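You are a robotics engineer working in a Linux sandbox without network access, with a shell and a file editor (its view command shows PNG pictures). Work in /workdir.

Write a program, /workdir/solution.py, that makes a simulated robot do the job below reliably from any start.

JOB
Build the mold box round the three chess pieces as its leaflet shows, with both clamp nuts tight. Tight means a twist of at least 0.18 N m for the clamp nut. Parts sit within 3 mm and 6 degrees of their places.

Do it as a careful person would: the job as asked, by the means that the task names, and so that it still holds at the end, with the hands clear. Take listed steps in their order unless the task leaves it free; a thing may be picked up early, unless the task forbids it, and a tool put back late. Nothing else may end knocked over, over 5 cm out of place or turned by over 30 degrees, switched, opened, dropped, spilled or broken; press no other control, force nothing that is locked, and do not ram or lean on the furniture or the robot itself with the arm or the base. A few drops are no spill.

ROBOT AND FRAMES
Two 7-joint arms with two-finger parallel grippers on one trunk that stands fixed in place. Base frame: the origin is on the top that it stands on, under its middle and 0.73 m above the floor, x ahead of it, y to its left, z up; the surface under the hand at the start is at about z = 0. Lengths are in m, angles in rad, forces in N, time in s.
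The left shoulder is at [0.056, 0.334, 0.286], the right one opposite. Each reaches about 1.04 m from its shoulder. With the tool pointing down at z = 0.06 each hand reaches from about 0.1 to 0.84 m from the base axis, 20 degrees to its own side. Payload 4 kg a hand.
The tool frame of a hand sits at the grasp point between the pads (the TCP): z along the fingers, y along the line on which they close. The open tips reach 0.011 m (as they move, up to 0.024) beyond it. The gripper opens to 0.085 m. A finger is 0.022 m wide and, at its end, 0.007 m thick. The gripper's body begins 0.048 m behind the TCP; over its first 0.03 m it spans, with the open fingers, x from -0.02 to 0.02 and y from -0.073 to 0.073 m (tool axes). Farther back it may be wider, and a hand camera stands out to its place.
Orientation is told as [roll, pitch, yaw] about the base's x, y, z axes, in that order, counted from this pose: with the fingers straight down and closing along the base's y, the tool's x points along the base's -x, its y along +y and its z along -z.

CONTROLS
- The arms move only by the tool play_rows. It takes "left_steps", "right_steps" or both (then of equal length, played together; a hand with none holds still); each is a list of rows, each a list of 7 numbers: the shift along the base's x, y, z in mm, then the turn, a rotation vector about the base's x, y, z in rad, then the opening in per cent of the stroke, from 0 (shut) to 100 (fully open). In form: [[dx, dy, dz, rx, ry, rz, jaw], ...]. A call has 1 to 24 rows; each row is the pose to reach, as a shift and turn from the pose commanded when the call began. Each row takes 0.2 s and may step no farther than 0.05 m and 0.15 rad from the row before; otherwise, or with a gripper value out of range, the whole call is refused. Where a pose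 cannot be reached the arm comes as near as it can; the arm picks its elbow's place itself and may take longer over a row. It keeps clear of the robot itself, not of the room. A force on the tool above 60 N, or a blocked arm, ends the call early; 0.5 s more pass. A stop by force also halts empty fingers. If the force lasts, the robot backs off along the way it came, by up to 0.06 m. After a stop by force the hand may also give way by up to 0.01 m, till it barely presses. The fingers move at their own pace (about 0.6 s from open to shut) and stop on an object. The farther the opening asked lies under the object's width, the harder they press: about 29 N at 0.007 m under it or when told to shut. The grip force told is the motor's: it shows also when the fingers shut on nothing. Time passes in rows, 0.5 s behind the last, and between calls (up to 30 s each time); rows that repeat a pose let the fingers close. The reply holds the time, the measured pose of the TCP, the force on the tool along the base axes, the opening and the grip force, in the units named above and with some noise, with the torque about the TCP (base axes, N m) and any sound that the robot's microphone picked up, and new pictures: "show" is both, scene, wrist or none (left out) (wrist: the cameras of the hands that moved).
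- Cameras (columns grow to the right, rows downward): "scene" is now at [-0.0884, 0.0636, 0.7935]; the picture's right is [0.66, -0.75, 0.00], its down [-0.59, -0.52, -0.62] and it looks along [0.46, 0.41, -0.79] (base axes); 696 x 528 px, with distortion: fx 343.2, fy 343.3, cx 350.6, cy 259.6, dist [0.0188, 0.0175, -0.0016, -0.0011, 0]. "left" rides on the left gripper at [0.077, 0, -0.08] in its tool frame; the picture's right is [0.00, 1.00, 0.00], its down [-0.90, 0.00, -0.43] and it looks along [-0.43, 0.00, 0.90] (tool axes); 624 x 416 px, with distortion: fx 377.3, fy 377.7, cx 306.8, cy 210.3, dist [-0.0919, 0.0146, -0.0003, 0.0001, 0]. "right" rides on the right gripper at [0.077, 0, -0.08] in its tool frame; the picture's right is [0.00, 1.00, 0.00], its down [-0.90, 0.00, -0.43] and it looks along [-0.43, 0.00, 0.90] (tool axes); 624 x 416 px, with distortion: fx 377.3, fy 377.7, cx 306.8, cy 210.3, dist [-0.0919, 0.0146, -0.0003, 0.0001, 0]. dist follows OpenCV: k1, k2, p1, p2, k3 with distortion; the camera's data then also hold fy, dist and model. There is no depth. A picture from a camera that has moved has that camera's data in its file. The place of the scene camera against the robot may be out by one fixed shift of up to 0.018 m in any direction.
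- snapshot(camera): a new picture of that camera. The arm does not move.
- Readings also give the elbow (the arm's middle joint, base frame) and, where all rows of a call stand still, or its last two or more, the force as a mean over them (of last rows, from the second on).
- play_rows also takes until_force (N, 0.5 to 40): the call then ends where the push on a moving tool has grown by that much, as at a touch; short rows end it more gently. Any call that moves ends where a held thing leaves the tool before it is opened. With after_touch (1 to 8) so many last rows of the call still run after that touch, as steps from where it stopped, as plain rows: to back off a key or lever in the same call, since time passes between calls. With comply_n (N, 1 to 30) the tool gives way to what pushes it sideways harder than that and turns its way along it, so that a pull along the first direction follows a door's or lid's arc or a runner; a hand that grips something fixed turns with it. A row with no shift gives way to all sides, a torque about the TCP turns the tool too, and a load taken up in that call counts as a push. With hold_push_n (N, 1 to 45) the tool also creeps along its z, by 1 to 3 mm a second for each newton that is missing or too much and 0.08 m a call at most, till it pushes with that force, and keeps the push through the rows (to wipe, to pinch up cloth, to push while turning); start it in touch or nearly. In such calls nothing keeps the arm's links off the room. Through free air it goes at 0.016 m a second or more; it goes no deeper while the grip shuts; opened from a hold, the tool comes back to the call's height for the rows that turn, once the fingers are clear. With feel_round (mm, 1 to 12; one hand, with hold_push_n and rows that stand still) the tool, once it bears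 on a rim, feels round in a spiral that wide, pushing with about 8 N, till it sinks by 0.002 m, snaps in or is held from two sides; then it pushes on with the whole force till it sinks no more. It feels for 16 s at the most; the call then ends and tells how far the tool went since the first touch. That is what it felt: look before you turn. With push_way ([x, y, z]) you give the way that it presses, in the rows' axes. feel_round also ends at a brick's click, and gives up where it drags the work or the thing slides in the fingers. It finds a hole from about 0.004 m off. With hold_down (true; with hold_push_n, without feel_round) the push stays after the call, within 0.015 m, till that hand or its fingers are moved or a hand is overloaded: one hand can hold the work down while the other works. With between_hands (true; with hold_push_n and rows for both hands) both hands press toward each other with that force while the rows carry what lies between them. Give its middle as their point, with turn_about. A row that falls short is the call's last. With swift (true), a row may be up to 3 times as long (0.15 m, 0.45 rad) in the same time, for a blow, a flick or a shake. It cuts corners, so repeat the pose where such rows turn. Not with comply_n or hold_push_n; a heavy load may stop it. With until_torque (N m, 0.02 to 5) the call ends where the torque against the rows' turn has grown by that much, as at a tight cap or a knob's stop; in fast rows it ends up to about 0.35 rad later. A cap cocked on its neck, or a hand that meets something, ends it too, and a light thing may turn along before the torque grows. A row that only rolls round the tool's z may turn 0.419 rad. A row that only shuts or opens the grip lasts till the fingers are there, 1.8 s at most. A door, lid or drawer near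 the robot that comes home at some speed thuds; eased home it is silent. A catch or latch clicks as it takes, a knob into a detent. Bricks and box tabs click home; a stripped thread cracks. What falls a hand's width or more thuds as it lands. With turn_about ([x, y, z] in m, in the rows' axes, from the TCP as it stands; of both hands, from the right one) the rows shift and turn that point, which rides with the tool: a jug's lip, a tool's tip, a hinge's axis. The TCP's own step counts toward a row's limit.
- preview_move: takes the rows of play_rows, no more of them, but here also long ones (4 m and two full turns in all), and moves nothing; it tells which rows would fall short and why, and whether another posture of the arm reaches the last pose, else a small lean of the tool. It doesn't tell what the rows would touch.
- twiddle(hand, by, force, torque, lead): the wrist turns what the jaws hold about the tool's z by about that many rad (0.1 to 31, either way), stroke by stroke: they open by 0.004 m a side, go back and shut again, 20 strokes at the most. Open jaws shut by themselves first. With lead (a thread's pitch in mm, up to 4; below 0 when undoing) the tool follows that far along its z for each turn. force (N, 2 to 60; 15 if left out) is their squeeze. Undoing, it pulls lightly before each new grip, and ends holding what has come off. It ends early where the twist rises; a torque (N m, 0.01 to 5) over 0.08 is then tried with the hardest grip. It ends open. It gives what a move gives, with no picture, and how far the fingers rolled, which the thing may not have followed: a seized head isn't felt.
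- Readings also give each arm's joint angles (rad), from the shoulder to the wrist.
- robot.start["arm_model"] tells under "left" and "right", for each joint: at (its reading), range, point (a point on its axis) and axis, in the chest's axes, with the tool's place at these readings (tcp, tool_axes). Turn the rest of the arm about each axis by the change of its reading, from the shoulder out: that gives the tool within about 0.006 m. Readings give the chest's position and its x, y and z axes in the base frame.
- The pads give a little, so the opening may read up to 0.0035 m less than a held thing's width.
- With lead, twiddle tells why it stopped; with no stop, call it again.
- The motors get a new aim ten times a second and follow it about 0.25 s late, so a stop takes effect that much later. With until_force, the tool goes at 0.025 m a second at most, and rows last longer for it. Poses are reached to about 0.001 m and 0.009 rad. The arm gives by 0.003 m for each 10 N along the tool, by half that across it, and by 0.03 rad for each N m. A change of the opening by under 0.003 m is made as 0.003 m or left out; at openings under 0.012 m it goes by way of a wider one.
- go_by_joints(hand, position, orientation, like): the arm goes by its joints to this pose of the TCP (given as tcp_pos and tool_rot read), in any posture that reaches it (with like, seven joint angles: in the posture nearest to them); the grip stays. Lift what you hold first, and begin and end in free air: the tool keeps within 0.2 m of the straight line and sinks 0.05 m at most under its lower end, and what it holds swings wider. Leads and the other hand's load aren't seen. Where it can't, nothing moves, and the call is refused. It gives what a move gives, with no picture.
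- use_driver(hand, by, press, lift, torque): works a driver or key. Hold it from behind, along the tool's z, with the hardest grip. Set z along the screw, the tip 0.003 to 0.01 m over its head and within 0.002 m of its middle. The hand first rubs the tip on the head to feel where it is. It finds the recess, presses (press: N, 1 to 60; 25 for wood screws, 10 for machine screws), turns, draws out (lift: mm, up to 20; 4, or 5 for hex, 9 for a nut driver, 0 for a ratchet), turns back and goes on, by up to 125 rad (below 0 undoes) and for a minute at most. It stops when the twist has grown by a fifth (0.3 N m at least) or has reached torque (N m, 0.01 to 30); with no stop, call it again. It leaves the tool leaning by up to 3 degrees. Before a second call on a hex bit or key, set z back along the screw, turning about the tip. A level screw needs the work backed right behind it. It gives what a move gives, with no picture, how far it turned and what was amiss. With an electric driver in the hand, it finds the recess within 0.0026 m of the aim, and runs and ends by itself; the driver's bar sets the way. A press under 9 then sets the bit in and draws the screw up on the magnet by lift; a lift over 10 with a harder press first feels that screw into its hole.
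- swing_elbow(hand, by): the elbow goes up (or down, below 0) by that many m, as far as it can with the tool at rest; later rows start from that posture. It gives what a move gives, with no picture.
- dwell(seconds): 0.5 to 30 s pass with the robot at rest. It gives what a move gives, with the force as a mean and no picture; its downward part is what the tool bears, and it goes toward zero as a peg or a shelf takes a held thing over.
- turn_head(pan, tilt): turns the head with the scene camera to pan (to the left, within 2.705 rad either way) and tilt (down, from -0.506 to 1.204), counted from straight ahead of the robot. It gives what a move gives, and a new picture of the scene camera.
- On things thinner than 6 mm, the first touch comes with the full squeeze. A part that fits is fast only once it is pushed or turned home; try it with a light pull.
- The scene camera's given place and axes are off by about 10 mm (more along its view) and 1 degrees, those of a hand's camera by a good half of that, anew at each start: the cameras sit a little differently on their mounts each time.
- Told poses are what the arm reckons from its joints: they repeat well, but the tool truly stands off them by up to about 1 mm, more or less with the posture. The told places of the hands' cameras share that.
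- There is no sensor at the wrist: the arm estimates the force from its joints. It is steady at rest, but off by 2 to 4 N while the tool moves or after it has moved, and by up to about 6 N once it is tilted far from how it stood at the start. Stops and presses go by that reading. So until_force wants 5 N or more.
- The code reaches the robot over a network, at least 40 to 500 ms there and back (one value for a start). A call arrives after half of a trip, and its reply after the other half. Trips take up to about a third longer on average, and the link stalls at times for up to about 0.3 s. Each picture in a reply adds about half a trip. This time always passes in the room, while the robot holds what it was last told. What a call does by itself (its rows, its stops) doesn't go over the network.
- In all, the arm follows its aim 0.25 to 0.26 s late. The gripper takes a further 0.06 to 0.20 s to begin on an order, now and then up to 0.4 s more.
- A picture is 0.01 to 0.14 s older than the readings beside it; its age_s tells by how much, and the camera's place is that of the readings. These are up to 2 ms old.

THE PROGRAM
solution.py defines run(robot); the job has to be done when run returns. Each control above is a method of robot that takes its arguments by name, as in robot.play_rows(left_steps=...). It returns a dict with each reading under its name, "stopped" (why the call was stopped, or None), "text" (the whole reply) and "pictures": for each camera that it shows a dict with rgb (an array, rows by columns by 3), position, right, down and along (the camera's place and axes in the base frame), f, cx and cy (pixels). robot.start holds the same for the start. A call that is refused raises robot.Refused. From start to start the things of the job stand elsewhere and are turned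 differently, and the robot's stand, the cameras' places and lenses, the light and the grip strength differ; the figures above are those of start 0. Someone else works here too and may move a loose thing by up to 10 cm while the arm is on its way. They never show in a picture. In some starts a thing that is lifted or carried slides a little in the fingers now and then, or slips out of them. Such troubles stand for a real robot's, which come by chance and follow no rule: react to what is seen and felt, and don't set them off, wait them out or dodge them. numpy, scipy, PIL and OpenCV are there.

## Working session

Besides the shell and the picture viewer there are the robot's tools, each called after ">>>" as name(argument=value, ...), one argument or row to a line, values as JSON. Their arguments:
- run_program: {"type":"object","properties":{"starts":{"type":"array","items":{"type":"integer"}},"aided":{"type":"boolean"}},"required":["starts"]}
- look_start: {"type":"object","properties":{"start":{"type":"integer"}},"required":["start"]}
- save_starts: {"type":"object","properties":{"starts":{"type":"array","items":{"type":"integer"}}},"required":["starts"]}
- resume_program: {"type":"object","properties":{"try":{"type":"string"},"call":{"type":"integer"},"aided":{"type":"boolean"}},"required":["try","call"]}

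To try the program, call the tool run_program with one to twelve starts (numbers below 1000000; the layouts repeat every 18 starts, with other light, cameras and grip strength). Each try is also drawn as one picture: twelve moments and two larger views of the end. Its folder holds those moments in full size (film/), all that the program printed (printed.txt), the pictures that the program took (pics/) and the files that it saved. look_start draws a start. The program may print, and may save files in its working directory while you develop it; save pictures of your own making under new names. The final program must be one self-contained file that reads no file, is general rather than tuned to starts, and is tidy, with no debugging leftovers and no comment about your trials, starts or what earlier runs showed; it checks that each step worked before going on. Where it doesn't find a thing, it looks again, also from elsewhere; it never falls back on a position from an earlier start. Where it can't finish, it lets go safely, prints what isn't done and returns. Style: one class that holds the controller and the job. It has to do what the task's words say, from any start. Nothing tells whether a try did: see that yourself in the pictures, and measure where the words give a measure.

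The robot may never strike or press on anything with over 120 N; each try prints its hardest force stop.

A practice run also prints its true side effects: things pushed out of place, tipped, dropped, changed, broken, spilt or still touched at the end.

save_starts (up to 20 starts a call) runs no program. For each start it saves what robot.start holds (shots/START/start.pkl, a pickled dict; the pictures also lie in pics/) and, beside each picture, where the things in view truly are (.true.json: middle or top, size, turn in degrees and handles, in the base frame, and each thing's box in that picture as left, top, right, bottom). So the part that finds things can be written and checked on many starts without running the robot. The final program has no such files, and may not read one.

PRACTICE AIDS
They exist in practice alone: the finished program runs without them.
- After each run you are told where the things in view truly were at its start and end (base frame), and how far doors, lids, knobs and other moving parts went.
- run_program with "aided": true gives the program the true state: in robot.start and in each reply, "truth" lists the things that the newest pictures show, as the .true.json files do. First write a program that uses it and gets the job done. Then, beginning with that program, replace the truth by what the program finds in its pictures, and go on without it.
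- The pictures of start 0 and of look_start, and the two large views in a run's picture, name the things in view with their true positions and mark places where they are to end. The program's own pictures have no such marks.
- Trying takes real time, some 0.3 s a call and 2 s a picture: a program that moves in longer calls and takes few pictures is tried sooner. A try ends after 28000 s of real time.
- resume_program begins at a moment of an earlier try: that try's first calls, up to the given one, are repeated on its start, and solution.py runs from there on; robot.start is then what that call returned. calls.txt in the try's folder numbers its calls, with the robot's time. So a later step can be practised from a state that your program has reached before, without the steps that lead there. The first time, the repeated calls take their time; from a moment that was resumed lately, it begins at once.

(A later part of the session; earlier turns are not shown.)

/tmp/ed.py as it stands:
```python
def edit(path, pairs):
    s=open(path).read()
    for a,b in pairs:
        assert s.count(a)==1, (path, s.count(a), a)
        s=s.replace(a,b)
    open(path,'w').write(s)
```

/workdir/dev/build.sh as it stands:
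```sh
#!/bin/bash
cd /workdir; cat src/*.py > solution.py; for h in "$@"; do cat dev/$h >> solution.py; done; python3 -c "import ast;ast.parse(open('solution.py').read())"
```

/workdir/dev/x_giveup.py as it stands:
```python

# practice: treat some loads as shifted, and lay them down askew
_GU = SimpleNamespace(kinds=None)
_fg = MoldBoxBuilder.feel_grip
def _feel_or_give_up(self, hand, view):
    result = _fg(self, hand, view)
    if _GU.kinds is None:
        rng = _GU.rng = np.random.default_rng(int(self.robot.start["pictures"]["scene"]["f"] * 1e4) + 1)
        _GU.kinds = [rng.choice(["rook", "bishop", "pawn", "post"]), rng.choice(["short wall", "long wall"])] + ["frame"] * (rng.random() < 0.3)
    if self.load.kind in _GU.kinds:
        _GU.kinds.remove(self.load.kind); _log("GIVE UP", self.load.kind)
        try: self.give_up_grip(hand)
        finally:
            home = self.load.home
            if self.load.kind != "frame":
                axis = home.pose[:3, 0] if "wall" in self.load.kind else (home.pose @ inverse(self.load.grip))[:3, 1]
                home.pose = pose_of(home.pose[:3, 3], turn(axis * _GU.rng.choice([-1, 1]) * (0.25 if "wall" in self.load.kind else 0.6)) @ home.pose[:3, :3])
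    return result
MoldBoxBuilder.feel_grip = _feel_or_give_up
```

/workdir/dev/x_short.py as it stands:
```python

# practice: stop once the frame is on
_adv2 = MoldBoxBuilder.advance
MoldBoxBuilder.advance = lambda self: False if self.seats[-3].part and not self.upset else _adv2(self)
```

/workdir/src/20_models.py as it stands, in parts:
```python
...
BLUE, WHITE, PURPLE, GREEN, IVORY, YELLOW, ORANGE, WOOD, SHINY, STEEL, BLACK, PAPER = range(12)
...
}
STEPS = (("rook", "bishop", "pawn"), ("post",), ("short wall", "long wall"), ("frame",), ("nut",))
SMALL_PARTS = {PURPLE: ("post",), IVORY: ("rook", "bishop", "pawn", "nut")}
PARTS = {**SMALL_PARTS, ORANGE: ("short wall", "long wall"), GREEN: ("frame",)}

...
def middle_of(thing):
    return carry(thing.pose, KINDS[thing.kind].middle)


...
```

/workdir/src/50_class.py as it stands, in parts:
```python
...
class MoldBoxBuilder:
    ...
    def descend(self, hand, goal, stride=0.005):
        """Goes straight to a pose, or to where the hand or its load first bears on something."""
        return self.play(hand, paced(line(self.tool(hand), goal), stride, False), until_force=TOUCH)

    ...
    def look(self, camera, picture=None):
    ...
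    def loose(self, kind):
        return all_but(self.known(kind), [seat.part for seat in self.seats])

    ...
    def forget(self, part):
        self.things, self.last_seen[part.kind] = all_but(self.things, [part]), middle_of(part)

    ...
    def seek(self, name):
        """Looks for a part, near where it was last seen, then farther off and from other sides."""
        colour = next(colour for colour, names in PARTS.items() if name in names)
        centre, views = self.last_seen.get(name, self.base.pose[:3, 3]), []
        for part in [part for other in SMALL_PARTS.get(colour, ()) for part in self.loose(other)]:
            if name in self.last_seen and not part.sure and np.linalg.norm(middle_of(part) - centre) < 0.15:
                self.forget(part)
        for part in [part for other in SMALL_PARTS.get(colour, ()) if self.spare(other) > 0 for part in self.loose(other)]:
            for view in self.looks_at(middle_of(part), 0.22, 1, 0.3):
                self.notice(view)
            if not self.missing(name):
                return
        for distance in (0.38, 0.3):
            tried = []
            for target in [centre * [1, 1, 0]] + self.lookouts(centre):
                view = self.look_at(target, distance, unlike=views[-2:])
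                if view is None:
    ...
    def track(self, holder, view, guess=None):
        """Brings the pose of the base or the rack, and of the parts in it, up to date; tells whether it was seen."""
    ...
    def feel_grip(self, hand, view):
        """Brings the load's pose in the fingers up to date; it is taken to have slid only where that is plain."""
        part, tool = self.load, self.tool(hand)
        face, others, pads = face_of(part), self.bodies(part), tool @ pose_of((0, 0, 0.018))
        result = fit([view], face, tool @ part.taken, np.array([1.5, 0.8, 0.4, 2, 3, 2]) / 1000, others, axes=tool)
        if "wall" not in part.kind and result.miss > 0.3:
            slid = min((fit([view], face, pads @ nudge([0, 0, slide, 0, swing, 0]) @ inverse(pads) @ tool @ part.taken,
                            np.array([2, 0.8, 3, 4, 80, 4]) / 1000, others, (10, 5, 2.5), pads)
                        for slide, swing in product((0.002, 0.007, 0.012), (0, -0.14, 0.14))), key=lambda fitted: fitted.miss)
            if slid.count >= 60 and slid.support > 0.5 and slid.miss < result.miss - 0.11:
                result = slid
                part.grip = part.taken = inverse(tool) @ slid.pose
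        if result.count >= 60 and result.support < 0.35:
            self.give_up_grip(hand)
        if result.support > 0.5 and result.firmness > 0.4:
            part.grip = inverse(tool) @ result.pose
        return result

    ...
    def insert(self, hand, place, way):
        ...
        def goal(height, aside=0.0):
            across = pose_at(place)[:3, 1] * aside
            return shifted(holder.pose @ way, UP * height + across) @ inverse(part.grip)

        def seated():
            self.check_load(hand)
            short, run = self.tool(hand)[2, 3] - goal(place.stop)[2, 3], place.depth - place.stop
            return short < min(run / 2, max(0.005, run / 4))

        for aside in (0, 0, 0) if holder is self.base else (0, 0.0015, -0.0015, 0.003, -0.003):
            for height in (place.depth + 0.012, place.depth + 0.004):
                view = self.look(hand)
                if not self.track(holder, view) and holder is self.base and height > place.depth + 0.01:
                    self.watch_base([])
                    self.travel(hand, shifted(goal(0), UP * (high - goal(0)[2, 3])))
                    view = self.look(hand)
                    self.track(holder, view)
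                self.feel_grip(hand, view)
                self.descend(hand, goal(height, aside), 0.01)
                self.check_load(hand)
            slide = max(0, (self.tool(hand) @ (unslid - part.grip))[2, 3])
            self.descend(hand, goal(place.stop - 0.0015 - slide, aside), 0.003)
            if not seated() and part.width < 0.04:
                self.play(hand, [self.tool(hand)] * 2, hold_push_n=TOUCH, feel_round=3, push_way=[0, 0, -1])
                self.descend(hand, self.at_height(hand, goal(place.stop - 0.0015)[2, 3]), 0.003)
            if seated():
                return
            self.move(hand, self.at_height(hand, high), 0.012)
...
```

```bash
cd /workdir; python3 - <<'E'
exec(open('/workdir/dev/ed.py').read())
edit('src/50_class.py',[
("""        for part in [part for other in SMALL_PARTS.get(colour, ()) for part in self.loose(other)]:
            if name in self.last_seen and not part.sure and np.linalg.norm(middle_of(part) - centre) < 0.15:
                self.forget(part)
""","""        for part in [part for other in SMALL_PARTS.get(colour, ()) for part in self.loose(other)]:
            near = name in self.last_seen and np.linalg.norm(middle_of(part) - centre) < 0.15
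            if part.astray or (near and not part.sure):
                self.forget(part)
"""),
("""        if "wall" not in part.kind and result.miss > 0.3:""","""        if "wall" not in part.kind and result.miss > 0.6:"""),
("""            for height in (place.depth + 0.012, place.depth + 0.004):
                view = self.look(hand)
                if not self.track(holder, view) and holder is self.base and height > place.depth + 0.01:
""","""            for height, from_afar in ((place.depth + 0.012, True), (place.depth + 0.004, False)):
                view = self.look(hand)
                if not self.track(holder, view) and holder is self.base and from_afar:
"""),
("""                self.feel_grip(hand, view)
                self.descend(hand, goal(height, aside), 0.01)
""","""                # Close above its seat, the foot of a chess piece is too dark to be made out.
                if from_afar or part.kind not in CHESS_PIECES:
                    self.feel_grip(hand, view)
                self.descend(hand, goal(height, aside), 0.01)
"""),
])
edit('src/20_models.py',[
("""STEPS = (("rook", "bishop", "pawn"), ("post",), ("short wall", "long wall"), ("frame",), ("nut",))
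SMALL_PARTS = {PURPLE: ("post",), IVORY: ("rook", "bishop", "pawn", "nut")}
""","""CHESS_PIECES = ("rook", "bishop", "pawn")
STEPS = (CHESS_PIECES, ("post",), ("short wall", "long wall"), ("frame",), ("nut",))
SMALL_PARTS = {PURPLE: ("post",), IVORY: (*CHESS_PIECES, "nut")}
""")])
E
cat src/10_geometry.py src/20_models.py src/30_arm.py
```

```text
# ----------------------------------------------------------------------------
# Poses (4 x 4 matrices) and meshes
# ----------------------------------------------------------------------------

UP = np.array([0.0, 0.0, 1.0])
TOOL_DOWN = np.diag([-1.0, 1.0, -1.0])


def pose_of(position=(0, 0, 0), rotation=None):
    pose = np.eye(4)
    pose[:3, 3] = position
    if rotation is not None:
        pose[:3, :3] = rotation
    return pose


def turn(vector):
    return cv2.Rodrigues(np.asarray(vector, float))[0]


def turn_vector(rotation):
    return Rotation.from_matrix(rotation).as_rotvec()


def flat_pose(x, y, z=0.0, yaw=0.0):
    return pose_of((x, y, z), turn((0, 0, yaw)))


def nudge(six):
    """The pose of a shift (three numbers) and a turn (three more)."""
    return pose_of(six[:3], turn(six[3:]))


def shifted(pose, shift):
    return pose_of(pose[:3, 3] + shift, pose[:3, :3])


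def inverse(pose):
    return pose_of(-pose[:3, :3].T @ pose[:3, 3], pose[:3, :3].T)


def carry(pose, points):
    return np.asarray(points) @ pose[:3, :3].T + pose[:3, 3]


def turned_over(pose, point, axis, angle=np.pi):
    """A pose turned about an axis through a point, both in its own frame."""
    rotation = turn(angle * np.asarray(axis) / np.linalg.norm(axis))
    return pose @ pose_of(point - rotation @ point, rotation)


def levelled(pose, z=None):
    return flat_pose(*pose[:2, 3], pose[2, 3] if z is None else z, yaw_of(pose))


def yaw_of(pose):
    return np.arctan2(pose[1, 0], pose[0, 0])


def tilt_of(pose):
    return np.arccos(np.clip(pose[2, 2], -1, 1))


def apart(a, b):
    """Level distance between two poses."""
    return np.hypot(*(a[:2, 3] - b[:2, 3]))


def distance_to_line(points, a, b):
    """The least distance from some points to the straight line between a and b."""
    along = np.clip((points - a) @ (b - a) / ((b - a) @ (b - a)), 0, 1)[:, None]
    return np.linalg.norm(points - a - along * (b - a), axis=1).min()


def rectangle(half_x, half_y, x=0.0, y=0.0):
    return np.array([[-1, -1], [1, -1], [1, 1], [-1, 1]]) * [half_x, half_y] + [x, y]


def circle(radius, x=0.0, y=0.0, sides=32):
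    angle = np.arange(sides) * 2 * np.pi / sides
    radius = radius * (1 + np.pi ** 2 / (3 * sides ** 2))
    return radius * np.c_[np.cos(angle), np.sin(angle)] + [x, y]


def solid(shell, *holes, colour):
    """A closed mesh in m from rings (z, anticlockwise polygon) in mm, listed bottom up."""
    points, faces, ends = [], [], ([], [])
    for k, rings in enumerate((shell,) + holes):
        n, first = len(rings[0][1]), len(points)
        for z, polygon in rings:
            points += [(x, y, z) for x, y in polygon]
        for low in range(first, len(points) - n, n):
            for i in range(n):
                a, b = low + i, low + (i + 1) % n
                pair = [(a, b, b + n), (a, b + n, a + n)]
                faces += [face[::-1] for face in pair] if k else pair
        ends[0].append(np.arange(first, first + n))
        ends[1].append(np.arange(len(points) - n, len(points)))
    points = np.array(points, float)
    for loops, order in zip(ends, (-1, 1)):
        index = np.concatenate(loops)
        for face in index[Delaunay(points[index, :2]).simplices]:
            middle = tuple(points[face, :2].mean(0))
            inside = sum(cv2.pointPolygonTest(points[loop, :2].astype("f4"), middle, False) > 0
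                         for loop in loops)
            if inside == 1:
                faces.append(tuple(face[::order]))
    return mesh_of(points / 1000, np.array(faces), np.full(len(faces), colour))


def block(half_x, half_y, low, high, x=0.0, y=0.0, *, colour):
    polygon = rectangle(half_x, half_y, x, y)
    return solid([(low, polygon), (high, polygon)], colour=colour)


def turned(profile, x=0.0, y=0.0, sides=32):
    """The rings of a lathe profile of (z, radius)."""
    return [(z, circle(radius, x, y, sides)) for z, radius in profile]


def mesh_of(points, faces, colours):
    owner = {(face[i], face[(i + 1) % 3]): k for k, face in enumerate(faces) for i in range(3)}
    edges = [(a, b, k, owner[b, a]) for (a, b), k in owner.items() if a < b and (b, a) in owner]
    return SimpleNamespace(points=points, faces=faces, colours=colours, edges=np.array(edges))


def joined(*meshes):
    firsts = np.cumsum([(0, 0)] + [(len(mesh.points), len(mesh.faces)) for mesh in meshes], axis=0)
    return SimpleNamespace(points=np.vstack([mesh.points for mesh in meshes]),
                           faces=np.vstack([mesh.faces + first[0] for mesh, first in zip(meshes, firsts)]),
                           edges=np.vstack([mesh.edges + first.repeat(2) for mesh, first in zip(meshes, firsts)]),
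                           colours=np.concatenate([mesh.colours for mesh in meshes]))


def moved(mesh, pose):
    return SimpleNamespace(**{**vars(mesh), "points": carry(pose, mesh.points)})


def surface_points(mesh, spacing=0.003):
    points = []
    for a, b, c in mesh.points[mesh.faces]:
        steps = int(np.linalg.norm([b - a, c - a, c - b], axis=1).max() / spacing) + 1
        u, v = np.array(np.triu_indices(steps + 1))[:, :, None] / steps
        points.append(a + u * (b - a) + (1 - v) * (c - a))
    points = np.vstack(points)
    return points[np.unique(np.round(points / spacing), axis=0, return_index=True)[1]]


# ----------------------------------------------------------------------------
# The kit. Shapes are given in mm, with the origin in the middle of the underside.
# ----------------------------------------------------------------------------

BLUE, WHITE, PURPLE, GREEN, IVORY, YELLOW, ORANGE, WOOD, SHINY, STEEL, BLACK, PAPER = range(12)

SOCKET_FLOOR, POCKET_FLOOR, BASE_TOP, WALL_TOP, FRAME_TOP, THREAD_TOP, STUD_TOP = 8, 11, 16, 78, 86, 92, 97
SOCKET_X, SOCKET_Y, STUD_X = 68, 36, 102
POCKETS = {"rook": (-39, 18.4), "bishop": (2, 15.9), "pawn": (39, 13.4)}
CORNERS = ((-1, -1), (1, -1), (1, 1), (-1, 1))
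RACK_SLOTS = (("short wall", -60), ("long wall", -20), ("short wall", 20), ("long wall", 60))
RACK_FLOOR, RACK_TOP = 4, 16
KIT_RADIUS = 0.55       # m from the base within which the kit's parts are looked for
WALL_RELEASE = 20       # low enough that the wall does not jolt a post out of its socket as it drops


def base_mesh():
    holes, floors = [], []
    for a, b in CORNERS:
        at = (a * SOCKET_X, b * SOCKET_Y)
        holes.append([(z, rectangle(half, half, *at))
                      for z, half in ((0, 10.25), (BASE_TOP - 2, 10.25), (BASE_TOP, 11.1))])
        floors.append(block(10.25, 10.25, 1, SOCKET_FLOOR, *at, colour=WHITE))
    for x, radius in POCKETS.values():
        holes.append(turned([(0, radius), (BASE_TOP - 2, radius), (BASE_TOP, radius + 0.85)], x))
        floors.append(solid(turned([(1, radius), (POCKET_FLOOR, radius)], x), colour=WHITE))
    studs = [solid(turned([(BASE_TOP, 3.3), (STUD_TOP, 3.3)], x, sides=8), colour=STEEL)
             for x in (-STUD_X, STUD_X)]
    slab = solid([(z, rectangle(118, 54)) for z in (0, BASE_TOP)], *holes, colour=BLUE)
    return joined(slab, *floors, *studs)


def post_mesh():
    """A post with its grooves toward +x and +y."""
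    def section(h, g):
        return np.array([(-h, -h), (h, -h), (h, -g), (5, -g), (5, g), (h, g),
                         (h, h), (g, h), (g, 5), (-g, 5), (-g, h), (-h, h)], float)
    return solid([(0, section(8.7, 4.2)), (2.5, section(10, 3)), (66.5, section(10, 3)),
                  (69, section(8.7, 4.2))], colour=PURPLE)


def wall_mesh(half):
    rings = ((0, half - 3, 1.7), (3, half, 2.5), (59, half, 2.5), (62, half - 3, 1.7))
    return solid([(z, rectangle(x, y)) for z, x, y in rings], colour=ORANGE)


def frame_mesh():
    bevel = ((0, 1.3), (1.5, 0), (6.5, 0), (8, 1.3))
    window = [(z, rectangle(63.8 + more, 31.8 + more)) for z, more in bevel]
    bores = [turned([(z, 3.35 + more) for z, more in bevel], x, sides=12) for x in (-STUD_X, STUD_X)]
    return solid([(z, rectangle(116, 48)) for z in (0, 8)], window, *bores, colour=GREEN)


def leaflet_mesh(foot):
    """A leaflet that leans back from the x axis toward +y, with a foot of this depth."""
    return solid([(0, rectangle(210, foot / 2, 0, foot / 2)), (265, rectangle(210, 1, 0, 134))], colour=PAPER)


def piece_mesh(*profile):
    return solid(turned(profile, sides=20), colour=IVORY)


def pattern_of(face, half, cell, window=(0, 0)):
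    """Points in and round a rectangular face, weighed to tell how well a colour fills just that face."""
    grid = np.dstack(np.meshgrid(*(np.arange(step / 2 - h - 3 * cell[0], h + 3 * cell[0], step)
                                   for h, step in zip(half, cell)))).reshape(-1, 2)
    inside = (np.abs(grid) < half).all(1) & ~(np.abs(grid) < window).all(1)
    points = carry(face, np.c_[grid, np.zeros(len(grid))] / 1000)
    points[:, 2] = np.maximum(points[:, 2].round(4), 0)
    return SimpleNamespace(points=points, cell=cell[0] / 1000,
                           weights=(inside / inside.sum() - ~inside / (~inside).sum()) / 2)


def hold_of(point, width, deep, corner=(), across=(0, 0, 0), poor=0.0, makeshift=False):
    """A place where the pads close on a part, `width` apart, along y as turned by `across`.

    The point lies so `deep` behind the middle of the pads' tips, or so far within a `corner` of the pads.
    A makeshift hold only serves to lift a part out of a cramped spot.
    """
    bites = [(depth, 0) for depth in deep] + [(depth, side * (11 - depth)) for depth in corner for side in (-1, 1)]
    return SimpleNamespace(point=np.array(point) / 1000, width=width / 1000, bites=np.array(bites) / 1000,
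                           across=turn(np.radians(across)), poor=poor + abs(point[0]) / 125, makeshift=makeshift)


def kind_of(mesh, holds=(), spins=1, turns=1, flip=None, stances=(), twists=(), room=18, floor=-np.inf,
            skim=0.4, pattern=None, hull=None, face=None, spacing=3):
    """A kind of thing and how it is handled.

    spins: ways round its z that the holds repeat; turns: ways round that it fits its seat;
    flip: a level axis about which it may be turned over; stances: other turns in which it stays put;
    twists: turns about its z that the pads may give it as they shut;
    room: extra opening of the fingers; floor: the least height of their tips, and skim: that over the table;
    hull: the room that it may take; face: the rim that is plain to see from above.
    """
    low, high = mesh.points.min(0), mesh.points.max(0)
    middle = (low + high) / 2
    sides = [np.eye(4)] + ([turned_over(np.eye(4), middle, flip)] if flip else [])

    def ways(count):
        return np.array([side @ flat_pose(0, 0, 0, 2 * np.pi * k / count) for side in sides for k in range(count)])

    return SimpleNamespace(
        mesh=mesh, cloud=surface_points(hull or mesh, spacing / 1000), colour=mesh.colours[0], pattern=pattern,
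        face=face or mesh, middle=middle, half=(high - low) / 2, box=(middle[None], (high - low)[None] / 2),
        holds=holds, spins=ways(spins), turns=ways(turns), room=room / 1000, floor=floor / 1000, skim=skim / 1000,
        stances=[turn(np.radians(stance)) for stance in ((0, 0, 0), *stances)], twists=np.radians((0, *twists)))


def piece_kind(mesh, head, waist, foot, **more):
    """A chess piece is held by its head. Each hold is given as a height and a width."""
    holds = [hold_of((0, 0, head[0]), head[1], [11], [5.5])]
    holds += [hold_of((0, 0, z), width, [4], [3.5], makeshift=True) for z, width in (waist, foot)]
    return kind_of(mesh, holds, ROUND, ROUND, stances=[(0, 100, 0)], **more)


def wall_kind(half, edges):
    """A wall is held by its faces; one that lies flat is taken by two of its edges, with the tips on the table."""
    holds = [hold_of((0, 0, 45), 5, [9]), hold_of((0, 0, 54), 5, [6], poor=0.5)]
    holds += [hold_of(point, width, [], [3, 2.2], across, 1.5) for point, width, across in edges]
    return kind_of(wall_mesh(half), holds, 2, 2, (0, 1, 0), [(0, 90, 0), (90, 0, 0)], skim=-1)


def ring_mesh(z, outer, inner):
    return solid(*(turned([(z - 0.1, radius), (z + 0.1, radius)], sides=24) for radius in (outer, inner)), colour=SHINY)


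ROUND = 24
ROOK_STEM = ((0, 18), (7, 18), (8, 17), (12, 10.8), (36, 9.5), (36.2, 13.5))
NUT_BORE = ((0, 4), (1.5, 3), (12.5, 3), (14, 4))
NUT_BODY, NUT_BOSS = (0, 0, 0.009), ring_mesh(0.1, 7, 3.8)
LEAFLET_FACE = pose_of((0, 0.067, 0.1325), turn((np.arctan2(265, 134), 0, 0)))
KINDS = {
    "base": kind_of(base_mesh(), spacing=4, pattern=pattern_of(flat_pose(0, 0, BASE_TOP / 1000), (118, 54), (6, 6))),
    "rack": kind_of(block(72, 75.5, 0, RACK_TOP, colour=WOOD), spacing=5,
                    pattern=pattern_of(flat_pose(0, 0, RACK_TOP / 1000), (72, 75), (6, 6))),
    "rest": kind_of(block(112, 48, 0, 5, colour=WOOD), spacing=5),
    "leaflet": kind_of(leaflet_mesh(2), hull=leaflet_mesh(193), spacing=12,
                       pattern=pattern_of(LEAFLET_FACE, (210, 148), (12, 24))),
    "rook": piece_kind(piece_mesh(*ROOK_STEM, (44, 13.5), (47, 12)), (41, 27), (24, 21.5), (4, 36), face=joined(
        piece_mesh(*ROOK_STEM, (40, 13.5)), solid(turned([(40, 14), (49, 14)]), colour=BLACK))),
    "bishop": piece_kind(piece_mesh((0, 15.5), (7, 15.5), (8, 14.5), (12, 9.6), (33.2, 4.8), (33.4, 8.9),
                                    (35, 8.9), (35.2, 4.5), (40.6, 8.4), (43.6, 8.4), (55, 1.8)),
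                         (37, 18), (24, 18.5), (4, 31)),
    "pawn": piece_kind(piece_mesh((0, 13), (7, 13), (8, 12), (12, 8.4), (27.2, 4.4), (27.4, 8.9), (29, 8.9),
                                  (29.2, 4), (31.8, 6.6), (34.7, 7.8), (38.1, 7.8), (41, 6.6), (43.2, 4.2),
                                  (44.4, 1.4)), (31, 18), (24, 18), (4, 26)),
    "post": kind_of(post_mesh(), [hold_of((0, 0, 57), 20, [12], [5.5]), hold_of((0, 0, 40), 20, [], [5.5]),
                                  hold_of((0, 0, 34.5), 69, [4], [3.5], (90, 0, 0), makeshift=True)]
                    + [hold_of((0, 0, z), 20, [0.5], [3], makeshift=True) for z in (36, 49, 62)],
                    4, 1, (1, 1, 0), twists=(-15, 15)),
    "long wall": wall_kind(62.5, [((x, 0, 31), 62, (90, 0, 0)) for x in (0, -25, 25)]),
    "short wall": wall_kind(30.5, [((0, 0, z), 61, (0, 0, 90)) for z in (36, 46, 53)]
                            + [((x, 0, 31), 62, (90, 0, 0)) for x in (0, 15)]),
    "frame": kind_of(frame_mesh(), [hold_of((x, 40, 4), 16, [7], [5.5, 3]) for x in (0, -22, 22, -40, 40)],
                     2, 2, (0, 1, 0), room=16, floor=-5,
                     pattern=pattern_of(flat_pose(0, 0, 0.02), (116, 48), (5, 5), (64, 32))),
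    "nut": kind_of(solid(turned([(0, 7), (4, 7), (4.1, 13), (14, 13)], sides=24), turned(NUT_BORE, sides=12),
                         colour=YELLOW), [hold_of(np.multiply(NUT_BODY, 1000), 26, [4.5], [5.5, 3])], ROUND, ROUND,
                   stances=[(0, 90, 0)], room=16, face=ring_mesh(13.9, 12.9, 3.8)),
}
CHESS_PIECES = ("rook", "bishop", "pawn")
STEPS = (CHESS_PIECES, ("post",), ("short wall", "long wall"), ("frame",), ("nut",))
SMALL_PARTS = {PURPLE: ("post",), IVORY: (*CHESS_PIECES, "nut")}
PARTS = {**SMALL_PARTS, ORANGE: ("short wall", "long wall"), GREEN: ("frame",)}


def thing_of(kind, pose, astray=False):
    """A thing in the room. `seen_from` is the distance of the look that placed it; a part astray has fallen over."""
    return SimpleNamespace(kind=kind, pose=pose, astray=astray, seen_from=np.inf, sure=False, doubts=0)


def all_but(things, some):
    return [thing for thing in things if not any(thing is other for other in some)]


def mesh_on(pose, things):
    """One mesh of several things, in the frame of a pose."""
    return joined(*(moved(KINDS[thing.kind].mesh, inverse(pose) @ thing.pose) for thing in things))


def body_of(thing):
    return KINDS[thing.kind].mesh, thing.pose


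def face_of(part):
    return KINDS[part.kind].mesh if part.astray else KINDS[part.kind].face


def middle_of(thing):
    return carry(thing.pose, KINDS[thing.kind].middle)


def height_of(kind, pose):
    """The heights of a kind's lowest and highest points at a pose."""
    heights = carry(pose, kind.mesh.points)[:, 2]
    return heights.min(), heights.max()


def resting(kind, rotation, at):
    """The pose at which a kind, turned so, rests with its middle over a point."""
    pose = pose_of(-rotation @ kind.middle, rotation)
    return shifted(pose, np.asarray(at) - UP * height_of(kind, pose)[0])


def grounded(kind, pose):
    """The pose put down on the table where it nearly touches that."""
    low = height_of(kind, pose)[0]
    return shifted(pose, -UP * low) if low < 0.002 else pose


def laid_flat(kind, pose):
    """A wall's pose, made exactly flat where it lies nearly flat on the table."""
    if height_of(kind, pose)[1] > 0.009:
        return pose
    rotation = turn(np.cross(pose[:3, 1], UP * np.sign(pose[2, 1]))) @ pose[:3, :3]
    return resting(kind, rotation, carry(pose, kind.middle) * [1, 1, 0])


def place_of(kind, holder, pose, depth=0.0, stop=0.0, astray=False):
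    """A place for a part, at a pose on a holder. It meets its guide `depth` above that and is let go at `stop`.

    The toll is the cost of getting on from there to a seat.
    """
    return SimpleNamespace(kind=kind, holder=holder, pose=pose, depth=depth, stop=stop, astray=astray, part=None,
                           threaded=kind == "nut" and stop > 0, toll=0.0)


def pose_at(place):
    return place.holder.pose @ place.pose


def leaflet_seats(base):
    """The places on the mold base, in the order of the leaflet's steps."""
    def seat(kind, x, y, z, quarter_turns, mouth, stop=None):
        return place_of(kind, base, flat_pose(x / 1000, y / 1000, z / 1000, quarter_turns * np.pi / 2),
                        (mouth - z) / 1000, ((stop or z) - z) / 1000)

    return ([seat(kind, x, 0, POCKET_FLOOR, 0, BASE_TOP) for kind, (x, _) in POCKETS.items()]
            + [seat("post", a * SOCKET_X, b * SOCKET_Y, SOCKET_FLOOR, k, BASE_TOP) for k, (a, b) in enumerate(CORNERS)]
            + [seat("short wall", x, 0, BASE_TOP, 1, WALL_TOP - 1, WALL_RELEASE) for x in (-SOCKET_X, SOCKET_X)]
            + [seat("long wall", 0, y, BASE_TOP, 0, WALL_TOP - 1, WALL_RELEASE) for y in (-SOCKET_Y, SOCKET_Y)]
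            + [seat("frame", 0, 0, WALL_TOP, 0, STUD_TOP)]
            + [seat("nut", x, 0, FRAME_TOP, 0, STUD_TOP, THREAD_TOP) for x in (-STUD_X, STUD_X)])


def rack_places(rack, name, stance):
    """The slots of the rack that take a wall in this stance."""
    kind = KINDS[name]
    return [place_of(name, rack, resting(kind, stance, (0, y / 1000, RACK_FLOOR / 1000)),
                     (RACK_TOP - RACK_FLOOR) / 1000, astray=stance[2, 2] < 0.9)
            for other, y in RACK_SLOTS if np.abs(stance[0]) @ kind.half < KINDS[other].half[0] + 0.001]


# ----------------------------------------------------------------------------
# Gripper and arm
# ----------------------------------------------------------------------------

HANDS = ("left", "right")
STROKE = 0.085
CAMERA_AT = np.array([0.077, 0.0, -0.08])
CAMERA_LOOKS = np.array([-0.43, 0.0, 0.903])


def tip_reach(opening):
    """How far the finger tips stand beyond the TCP."""
    return np.sqrt(0.0575 ** 2 - (opening / 2 - 0.0057) ** 2) - 0.033


def gripper_boxes(opening):
    """The gripper as boxes (middle, half size) in the tool frame; the fingers come first."""
    inner, tip = opening * 500, tip_reach(opening) * 1000
    finger = [(11, inner, inner + 7.5, tip - 38, tip), (8, inner + 7, inner + 14, tip - 40, tip - 9),
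              (14, inner, inner + 32, tip - 58, tip - 38)]
    spans = [(-x, x, side * a, side * b, low, high) for x, a, b, low, high in finger for side in (-1, 1)]
    spans += [(-20, 20, -max(66, inner + 32), max(66, inner + 32), -95, min(tip - 58, -40)),
              (-45, 45, -45, 45, -330, -80), (-62, -38, -18, 18, -112, -68),
              (40, 104, -20, 20, -115, -70), (40, 95, -48, 48, -162, -132)]
    spans = np.array(spans).reshape(-1, 3, 2) / 1000
    return spans.mean(2), np.abs(np.diff(spans)[..., 0]) / 2


def finger_mesh(opening):
    middles, halves = (1000 * array[:6] for array in gripper_boxes(opening))
    return joined(*(block(h[0] + 1, h[1] + 0.5, m[2] - h[2], m[2] + h[2] + 1, m[0], m[1], colour=BLACK)
                    for m, h in zip(middles, halves)))


def box_gap(pose, boxes, cloud, within=0.04):
    """The least distance, up to `within`, between points and boxes that ride on a pose."""
    middles, halves = boxes
    points = carry(inverse(pose), cloud)
    near = (points > (middles - halves).min(0) - within) & (points < (middles + halves).max(0) + within)
    beyond = np.abs(points[near.all(1)][:, None] - middles) - halves
    gaps = np.linalg.norm(np.maximum(beyond, 0), axis=2) + np.minimum(beyond.max(2), 0)
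    return gaps.min(initial=within)


def lowest(pose, boxes):
    middles, halves = boxes
    return (carry(pose, middles)[:, 2] - halves @ np.abs(pose[2, :3])).min()


def tool_rotation(yaw, pitch=0.0, roll=0.0):
    return Rotation.from_euler("xyz", (roll, pitch, yaw)).as_matrix() @ TOOL_DOWN


def tool_angles(pose):
    """Roll, pitch and yaw as the robot tells them."""
    return Rotation.from_matrix(pose[:3, :3] @ TOOL_DOWN).as_euler("xyz")


def arm_of(model, chest):
    points = carry(chest, model["point"])
    axes = np.array(model["axis"]) @ chest[:3, :3].T
    tool = chest @ pose_of(model["tcp"], Rotation.from_matrix(np.array(model["tool_axes"]).T).as_matrix())
    return SimpleNamespace(at=np.array(model["at"]), limits=np.array(model["range"]), points=points,
                           axes=axes / np.linalg.norm(axes, axis=1)[:, None], tool=tool, shoulder=points[1])


def chain(arm, joints):
    """A point on each joint's axis, these axes, and the tool's pose."""
    rotation, shift, points, axes = np.eye(3), np.zeros(3), [], []
    for point, axis, angle in zip(arm.points, arm.axes, joints - arm.at):
        points.append(rotation @ point + shift)
        axes.append(rotation @ axis)
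        rotation = rotation @ turn(axis * angle)
        shift = points[-1] - rotation @ point
    return np.array(points), np.array(axes), pose_of(shift, rotation) @ arm.tool


def follow(arm, joints, pose, rounds, mobility=np.ones(7)):
    """The joints that reach a pose by the least motion, or None."""
    for _ in range(rounds):
        points, axes, tool = chain(arm, joints)
        error = np.r_[pose[:3, 3] - tool[:3, 3], cv2.Rodrigues(pose[:3, :3] @ tool[:3, :3].T)[0][:, 0]]
        if np.abs(error).max() < 0.001:
            return joints
        jacobian = np.c_[np.cross(axes, tool[:3, 3] - points), axes].T * mobility
        step = jacobian.T @ np.linalg.solve(jacobian @ jacobian.T + 1e-4 * np.eye(6), error)
        joints = joints + step * min(1, 0.6 / np.abs(step).max())
    return None


def slack(arm, joints):
    """How far the joints are from their ends; a nearly straight elbow counts as an end."""
    if joints is None:
        return -1.0
    return min((joints - arm.limits[:, 0]).min(), (arm.limits[:, 1] - joints).min(), (joints[3] - 0.2) / 2)


def upright_posture(arm, pose):
    """The joints for a pose with the elbow up, or None."""
    wrist = pose[:3, 3] - pose[:3, 2] * np.linalg.norm(arm.points[5] - arm.tool[:3, 3]) - arm.shoulder
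    if not 0.235 < np.linalg.norm(wrist) < 0.735:
        return None
    bearing, way = np.arctan2(wrist[1], wrist[0]), np.sign(arm.axes[0, 2])
    seed = [way * bearing, 0.6, 0, 1.6, 0, 0.95, np.pi - way * (bearing - tool_angles(pose)[2])]
    joints = follow(arm, np.array(seed), pose, 25, np.array([1, 1, 0, 1, 1, 1, 1]))
    return None if joints is None else (joints + np.pi) % (2 * np.pi) - np.pi


def route(start, goal, height, extra_turn, pivot=None):
    """Poses up to a height, across (straight, or round a pivot) and down to the goal."""
    first, last = tool_angles(start), tool_angles(goal)
    last[2] = first[2] + (last[2] - first[2] + np.pi) % (2 * np.pi) - np.pi + extra_turn
    a, b = (np.r_[pose[:2, 3], max(height, pose[2, 3])] for pose in (start, goal))
    path = line(start, pose_of(a, start[:3, :3]))
    count = int(max(np.linalg.norm(b - a) / 0.012, np.abs(last - first).max() / 0.06)) + 1
    for t in np.arange(1, count + 1) / count:
        at = a + t * (b - a)
        if pivot is not None:
            u, v = (complex(*(end[:2] - pivot[:2])) for end in (a, b))
            spot = np.exp(np.log(u) + t * (np.log(v) - np.log(u)))
            at[:2] = pivot[:2] + [spot.real, spot.imag]
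        path.append(pose_of(at, tool_rotation(*(first + t * (last - first))[::-1])))
    return path + line(path[-1], goal)[1:]


def between(a, b, t):
    rotation = turn(t * turn_vector(b[:3, :3] @ a[:3, :3].T)) @ a[:3, :3]
    return pose_of(a[:3, 3] + t * (b[:3, 3] - a[:3, 3]), rotation)


def step_between(a, b):
    """The shift and the turn from one pose to another, in base axes."""
    return np.r_[b[:3, 3] - a[:3, 3], turn_vector(b[:3, :3] @ a[:3, :3].T)]


def line(start, goal):
    step = step_between(start, goal)
    count = int(max(np.linalg.norm(step[:3]) / 0.012, np.linalg.norm(step[3:]) / 0.06)) + 1
    return [between(start, goal, t) for t in np.arange(count + 1) / count]


def paced(path, stride, eased):
    """One pose per row along a path, at most `stride` m and 0.125 rad apart."""
    steps = np.array([step_between(a, b) for a, b in zip(path, path[1:])])
    cost = np.maximum(np.linalg.norm(steps[:, :3], axis=1) / stride, np.linalg.norm(steps[:, 3:], axis=1) / 0.125)
    marks = np.r_[0, np.cumsum(cost + 1e-6)]
    speeds = np.ones(int(np.ceil(marks[-1])))
    if eased:
        speeds = np.r_[0.4, speeds, 0.4]
    places = np.interp(np.cumsum(speeds) / speeds.sum() * marks[-1], marks, np.arange(len(path)))
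    lows = np.minimum(places.astype(int), len(path) - 2)
    return [between(path[k], path[k + 1], at - k) for k, at in zip(lows, places)]


def rod(a, b, radius):
    """Points on a rod with round ends."""
    k = np.arange(100) + 0.5
    ring = np.sqrt(1 - (1 - k / 50) ** 2)
    ball = radius * np.c_[ring * np.cos(2.4 * k), ring * np.sin(2.4 * k), 1 - k / 50]
    return (np.linspace(a, b, int(np.linalg.norm(np.subtract(a, b)) / 0.03) + 2)[:, None] + ball).reshape(-1, 3)


def trunk_cloud(arms):
    """Points on the trunk, the mast and the arms' columns."""
    return np.vstack([rod((0, 0, 0), (0, 0, 0.3), 0.055), rod((-0.05, 0, 0.3), (-0.05, 0, 0.8), 0.04)]
                     + [rod(arm.points[0] * [1, 1, 0], arm.shoulder, 0.064) for arm in arms])


def trunk_bodies(arms):
    """The parts of the robot that stand on the table and can hide things."""
    feet = [(0, 0, 100)] + [(*1000 * arm.points[0, :2], 350) for arm in arms]
    return [(solid(turned([(0, 50), (top, 50)], x, y, 12), colour=WHITE), np.eye(4)) for x, y, top in feet]


def aimed_tool(target, distance, yaw, slant):
    """The tool's pose when its camera has the target a little above the middle of its picture."""
    sight = np.array([-0.3, 0.0, 0.954])
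    rotation = tool_rotation(yaw, 0.305 - slant)
    return pose_of(target - rotation @ (distance * sight + CAMERA_AT), rotation)


@cache
def grasps_of(name, cramped):
    """All ways to hold a kind: the tool's poses in its frame, the widths held, how poor each is, and the boxes."""
    kind, found = KINDS[name], {}
    holds = [hold for hold in kind.holds if cramped or not hold.makeshift]
    for hold, roll, flip in product(holds, np.radians(np.arange(0, 360, 10)), (0, np.pi)):
        rotation, boxes = hold.across @ tool_rotation(0, roll) @ turn((0, 0, flip)), gripper_boxes(hold.width)
        for depth, side in hold.bites:
            pose = pose_of(hold.point - rotation @ (side, 0, tip_reach(hold.width) - depth), rotation)
            if box_gap(pose, boxes, kind.cloud) > -0.0012 and lowest(pose, boxes) > kind.floor:
                poor = hold.poor + (0.75 - 80 * depth if side else 0)
                for spun in kind.spins @ pose:
                    found[(spun.round(4) + 0.0).tobytes()] = (spun, hold.width, poor, *boxes)
    poses, widths, poor, middles, halves = map(np.array, zip(*found.values()))
    return SimpleNamespace(poses=poses, widths=widths, poor=poor, middles=middles, halves=halves,
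                           room=kind.room / 2 if cramped else kind.room, skim=kind.skim)


def leans_of(grasps, pose, floor, most_lean, most_cant):
    """For a part at a pose: how far the tool leans in each grasp, and infinite where it would be too low or too flat.

    The cant is the slope of the line on which the fingers close.
    """
    rows = pose[2] @ grasps.poses
    lows = (grasps.middles @ rows[:, :3, None] - grasps.halves @ np.abs(rows[:, :3, None]))[..., 0] + rows[:, 3:]
    lean, cant = np.arccos(np.clip(-rows[:, 2], -1, 1)), np.abs(rows[:, 1])
    clear = (lows[:, :4].min(1) > floor + grasps.skim) & (lows[:, 4:].min(1) > 0.006)
    return np.where(clear & (lean < most_lean) & (cant < most_cant), lean + 2 * cant, np.inf)
```

```bash
cd /workdir; python3 dev/t48.py 2>&1 | tail -12 | cut -c1-200; dev/build.sh hook.py x_giveup.py x_short.py && echo built
```

```text
030_start104 343
    1.6s long wall [ 0.349 -0.195] 9.93 toll 4.6 left lean 50/40 w62 tips -0.6  -> rack [0.344 0.205 0.066] tilt 90 yaw -0
    0.8s long wall [0.344 0.205] 4.75 toll 1.8 right lean 60/30 w5 tips 52.5  -> rack [0.375 0.245 0.004] tilt 0 yaw -0
    0.6s long wall [0.375 0.245] 1.18 toll 0.0 right lean 0/0 w5 tips 40.0  -> base [0.429 0.017 0.016] tilt 0 yaw -89
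030_start93 325
    0.8s long wall [0.385 0.196] 9.04 toll 3.8 left lean 40/50 w62 tips -0.6  -> rack [0.293 0.655 0.066] tilt 90 yaw 0
    0.7s long wall [0.293 0.655] 3.83 toll 1.2 left lean 60/30 w5 tips 19.1  -> rack [0.324 0.695 0.004] tilt 0 yaw 0
    0.7s long wall [0.324 0.695] 1.19 toll 0.0 left lean 0/0 w5 tips 40.0  -> base [0.356 0.48  0.016] tilt 0 yaw -90
030_start105 315
    0.7s long wall [0.161 0.08 ] 8.98 toll 3.9 left lean 40/50 w62 tips -0.6  -> rack [ 0.606 -0.044  0.066] tilt 90 yaw -90
    1.0s long wall [ 0.606 -0.044] 3.88 toll 1.1 left lean 50/40 w5 tips 41.7  -> rack [ 0.646 -0.075  0.004] tilt 0 yaw -90
    0.5s long wall [ 0.646 -0.075] 1.14 toll 0.0 right lean 0/0 w5 tips 40.0  -> base [ 0.433 -0.034  0.016] tilt 0 yaw 180
built
```

>>> run_program(
  starts=[120,121,122,123,124,125,126,127,128,129,130,131],
  aided=true,
)

```text
start 120: the program ran to its end; ended at 1054 s after 399 calls; force stops 0; side effects: none; picture: runs/033_start120/film.png
truly, at the start (base frame, m): mold base middle [0.367, 0.045, 0.049], turned -94.0 degrees; resin rook middle [0.358, -0.168, 0.025], turned 84.0 degrees; resin bishop middle [0.255, -0.125, 0.028], turned -83.0 degrees; resin pawn middle [0.588, -0.251, 0.022], turned 90.0 degrees; corner post middle [0.534, -0.232, 0.035], turned 28.0 degrees; corner post middle [0.208, -0.185, 0.035], turned 40.0 degrees; corner post middle [0.461, -0.191, 0.035], turned -155.0 degrees; corner post middle [0.145, -0.01, 0.035], turned 150.0 degrees; long wall middle [0.375, 0.325, 0.035], turned 0.0 degrees; long wall middle [0.375, 0.245, 0.035], turned 0.0 degrees; short wall middle [0.375, 0.285, 0.035], turned 0.0 degrees; short wall middle [0.375, 0.205, 0.035], turned 0.0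 degrees; top frame middle [0.23, 0.03, 0.016], turned -90.0 degrees; clamp nut middle [0.396, -0.11, 0.007], turned 71.0 degrees; clamp nut middle [0.118, 0.078, 0.007], turned 115.0 degrees; leaflet middle [0.592, 0.039, 0.133], turned -90.0 degrees
truly, at the end (base frame, m): mold base middle [0.367, 0.045, 0.049], turned -94.0 degrees; resin rook middle [0.37, 0.085, 0.036], turned 80.0 degrees; resin bishop middle [0.367, 0.043, 0.039], turned -149.0 degrees; resin pawn middle [0.365, 0.007, 0.033], turned 70.0 degrees; corner post middle [0.327, -0.02, 0.043], turned -4.0 degrees; corner post middle [0.336, 0.115, 0.043], turned -93.0 degrees; corner post middle [0.399, -0.025, 0.043], turned 87.0 degrees; corner post middle [0.407, 0.111, 0.043], turned 176.0 degrees; long wall middle [0.332, 0.048, 0.047], turned -93.0 degrees; long wall middle [0.403, 0.043, 0.047], turned -93.0 degrees; short wall middle [0.371, 0.113, 0.047], turned -3.0 degrees; short wall middle [0.364, -0.023, 0.047], turned -4.0 degrees; top frame middle [0.367, 0.045, 0.082], turned -93.0 degrees; clamp nut middle [0.396, -0.11, 0.007], turned 71.0 degrees; clamp nut middle [0.118, 0.078, 0.007], turned 115.0 degrees; small thumb nut middle [0.278, -0.63, 0.084], turned -90.0 degrees
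                                                                                                                                                                                                                                                                                                                                                                                                                                                                                                                                                                                                                                                                                                                                                                                                                                                                                                                                                                                                                                                                                                                                                                                                                                                                                                                                                                                                                                                                                                                                                                                                                                                                                                                                                                                                                                                                                                                                                                                                                                                                                                                                                                                                                                                                                                                                                                                                                                                                                                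                                                                                                end

start 121: the program ran to its end; ended at 2808 s after 1053 calls; force stops 0; side effects: none; picture: runs/033_start121/film.png
truly, at the start (base frame, m): mold base middle [0.317, 0.357, 0.049], turned -83.0 degrees; resin rook middle [0.279, 0.147, 0.025], turned 0.0 degrees; resin bishop middle [0.216, 0.122, 0.028], turned -22.0 degrees; resin pawn middle [0.227, 0.062, 0.022], turned -154.0 degrees; corner post middle [0.092, 0.434, 0.035], turned -74.0 degrees; corner post middle [0.127, 0.131, 0.035], turned -110.0 degrees; corner post middle [0.342, 0.16, 0.035], turned -158.0 degrees; corner post middle [0.045, 0.243, 0.035], turned -178.0 degrees; long wall middle [0.325, 0.675, 0.035], turned 0.0 degrees; long wall middle [0.325, 0.595, 0.035], turned 0.0 degrees; short wall middle [0.325, 0.635, 0.035], turned 0.0 degrees; short wall middle [0.325, 0.555, 0.035], turned 0.0 degrees; top frame middle [0.18, 0.38, 0.016], turned -90.0 degrees; clamp nut middle [0.183, 0.57, 0.007], turned 106.0 degrees; clamp nut middle [0.174, 0.707, 0.007], turned 125.0 degrees; small thumb nut middle [0.271, -0.252, 0.084], turned -90.0 degrees
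truly, at the end (base frame, m): mold base middle [0.317, 0.357, 0.049], turned -83.0 degrees; resin rook middle [0.312, 0.396, 0.036], turned 67.0 degrees; resin bishop middle [0.317, 0.356, 0.039], turned -45.0 degrees; resin pawn middle [0.33, -0.319, 0.01], turned -141.0 degrees; corner post middle [0.127, 0.131, 0.035], turned -110.0 degrees; corner post middle [0.342, 0.16, 0.035], turned -158.0 degrees; corner post middle [0.045, 0.243, 0.035], turned -178.0 degrees; long wall middle [0.325, 0.595, 0.035], turned 0.0 degrees; short wall middle [0.325, 0.555, 0.035], turned 0.0 degrees; top frame middle [0.18, 0.38, 0.016], turned -90.0 degrees; brown flat box left front ear middle [0.12, -0.738, 0.002], turned to -0.0 degrees (shut 90.0, open 0.0)
truly, parts that move: brown flat box left front ear turns from 90 (shut) to 0 (open) degrees: -0 at the start, -0 to -0 on the way, -0 at the end
                                                                                                                                                                                                                                                                                                                                                                                                                                                                                                                                                                                                                                                                                                                                                                                                                                                                                                                                                                                                                                                                                                                                                                                                                                                                                                                                                                                                                                                                                                                                             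                                                                                                                                                                                                                                                                                                                                                                                                                                                                                                                                                                                                                                                                                                                                                                                                                                                                                                                                                                                                                                                   end

start 122: the program ran to its end; ended at 1167 s after 444 calls; force stops 0; side effects: none; picture: runs/033_start122/film.png
truly, at the start (base frame, m): mold base middle [0.392, 0.016, 0.049], turned -89.0 degrees; resin rook middle [0.118, -0.1, 0.025], turned -96.0 degrees; resin bishop middle [0.305, -0.231, 0.028], turned -61.0 degrees; resin pawn middle [0.389, -0.14, 0.022], turned 29.0 degrees; corner post middle [0.392, -0.316, 0.035], turned 118.0 degrees; corner post middle [0.179, -0.19, 0.035], turned 68.0 degrees; corner post middle [0.24, -0.263, 0.035], turned 64.0 degrees; corner post middle [0.229, -0.126, 0.035], turned -102.0 degrees; long wall middle [0.375, 0.325, 0.035], turned 0.0 degrees; long wall middle [0.375, 0.245, 0.035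], turned 0.0 degrees; short wall middle [0.375, 0.285, 0.035], turned 0.0 degrees; short wall middle [0.375, 0.205, 0.035], turned 0.0 degrees; top frame middle [0.23, 0.03, 0.016], turned -90.0 degrees; clamp nut middle [0.118, 0.025, 0.007], turned -74.0 degrees; clamp nut middle [0.223, 0.2, 0.007], turned 115.0 degrees; leaflet middle [0.599, 0.042, 0.133], turned -92.0 degrees
truly, at the end (base frame, m): mold base middle [0.392, 0.016, 0.049], turned -89.0 degrees; resin rook middle [0.393, 0.055, 0.036], turned 24.0 degrees; resin bishop middle [0.393, 0.014, 0.039], turned -16.0 degrees; resin pawn middle [0.393, -0.023, 0.033], turned 31.0 degrees; corner post middle [0.427, 0.085, 0.043], turned -179.0 degrees; corner post middle [0.357, -0.053, 0.043], turned 0.0 degrees; corner post middle [0.356, 0.083, 0.043], turned -89.0 degrees; corner post middle [0.43, -0.052, 0.043], turned 91.0 degrees; long wall middle [0.357, 0.015, 0.047], turned -89.0 degrees; long wall middle [0.429, 0.016, 0.047], turned -89.0 degrees; short wall middle [0.393, -0.052, 0.047], turned 1.0 degrees; short wall middle [0.392, 0.084, 0.047], turned 1.0 degrees; top frame middle [0.392, 0.015, 0.082], turned -89.0 degrees; clamp nut middle [0.118, 0.025, 0.007], turned -74.0 degrees; clamp nut middle [0.223, 0.2, 0.007], turned 115.0 degrees; small thumb nut middle [0.278, -0.63, 0.084], turned -90.0 degrees
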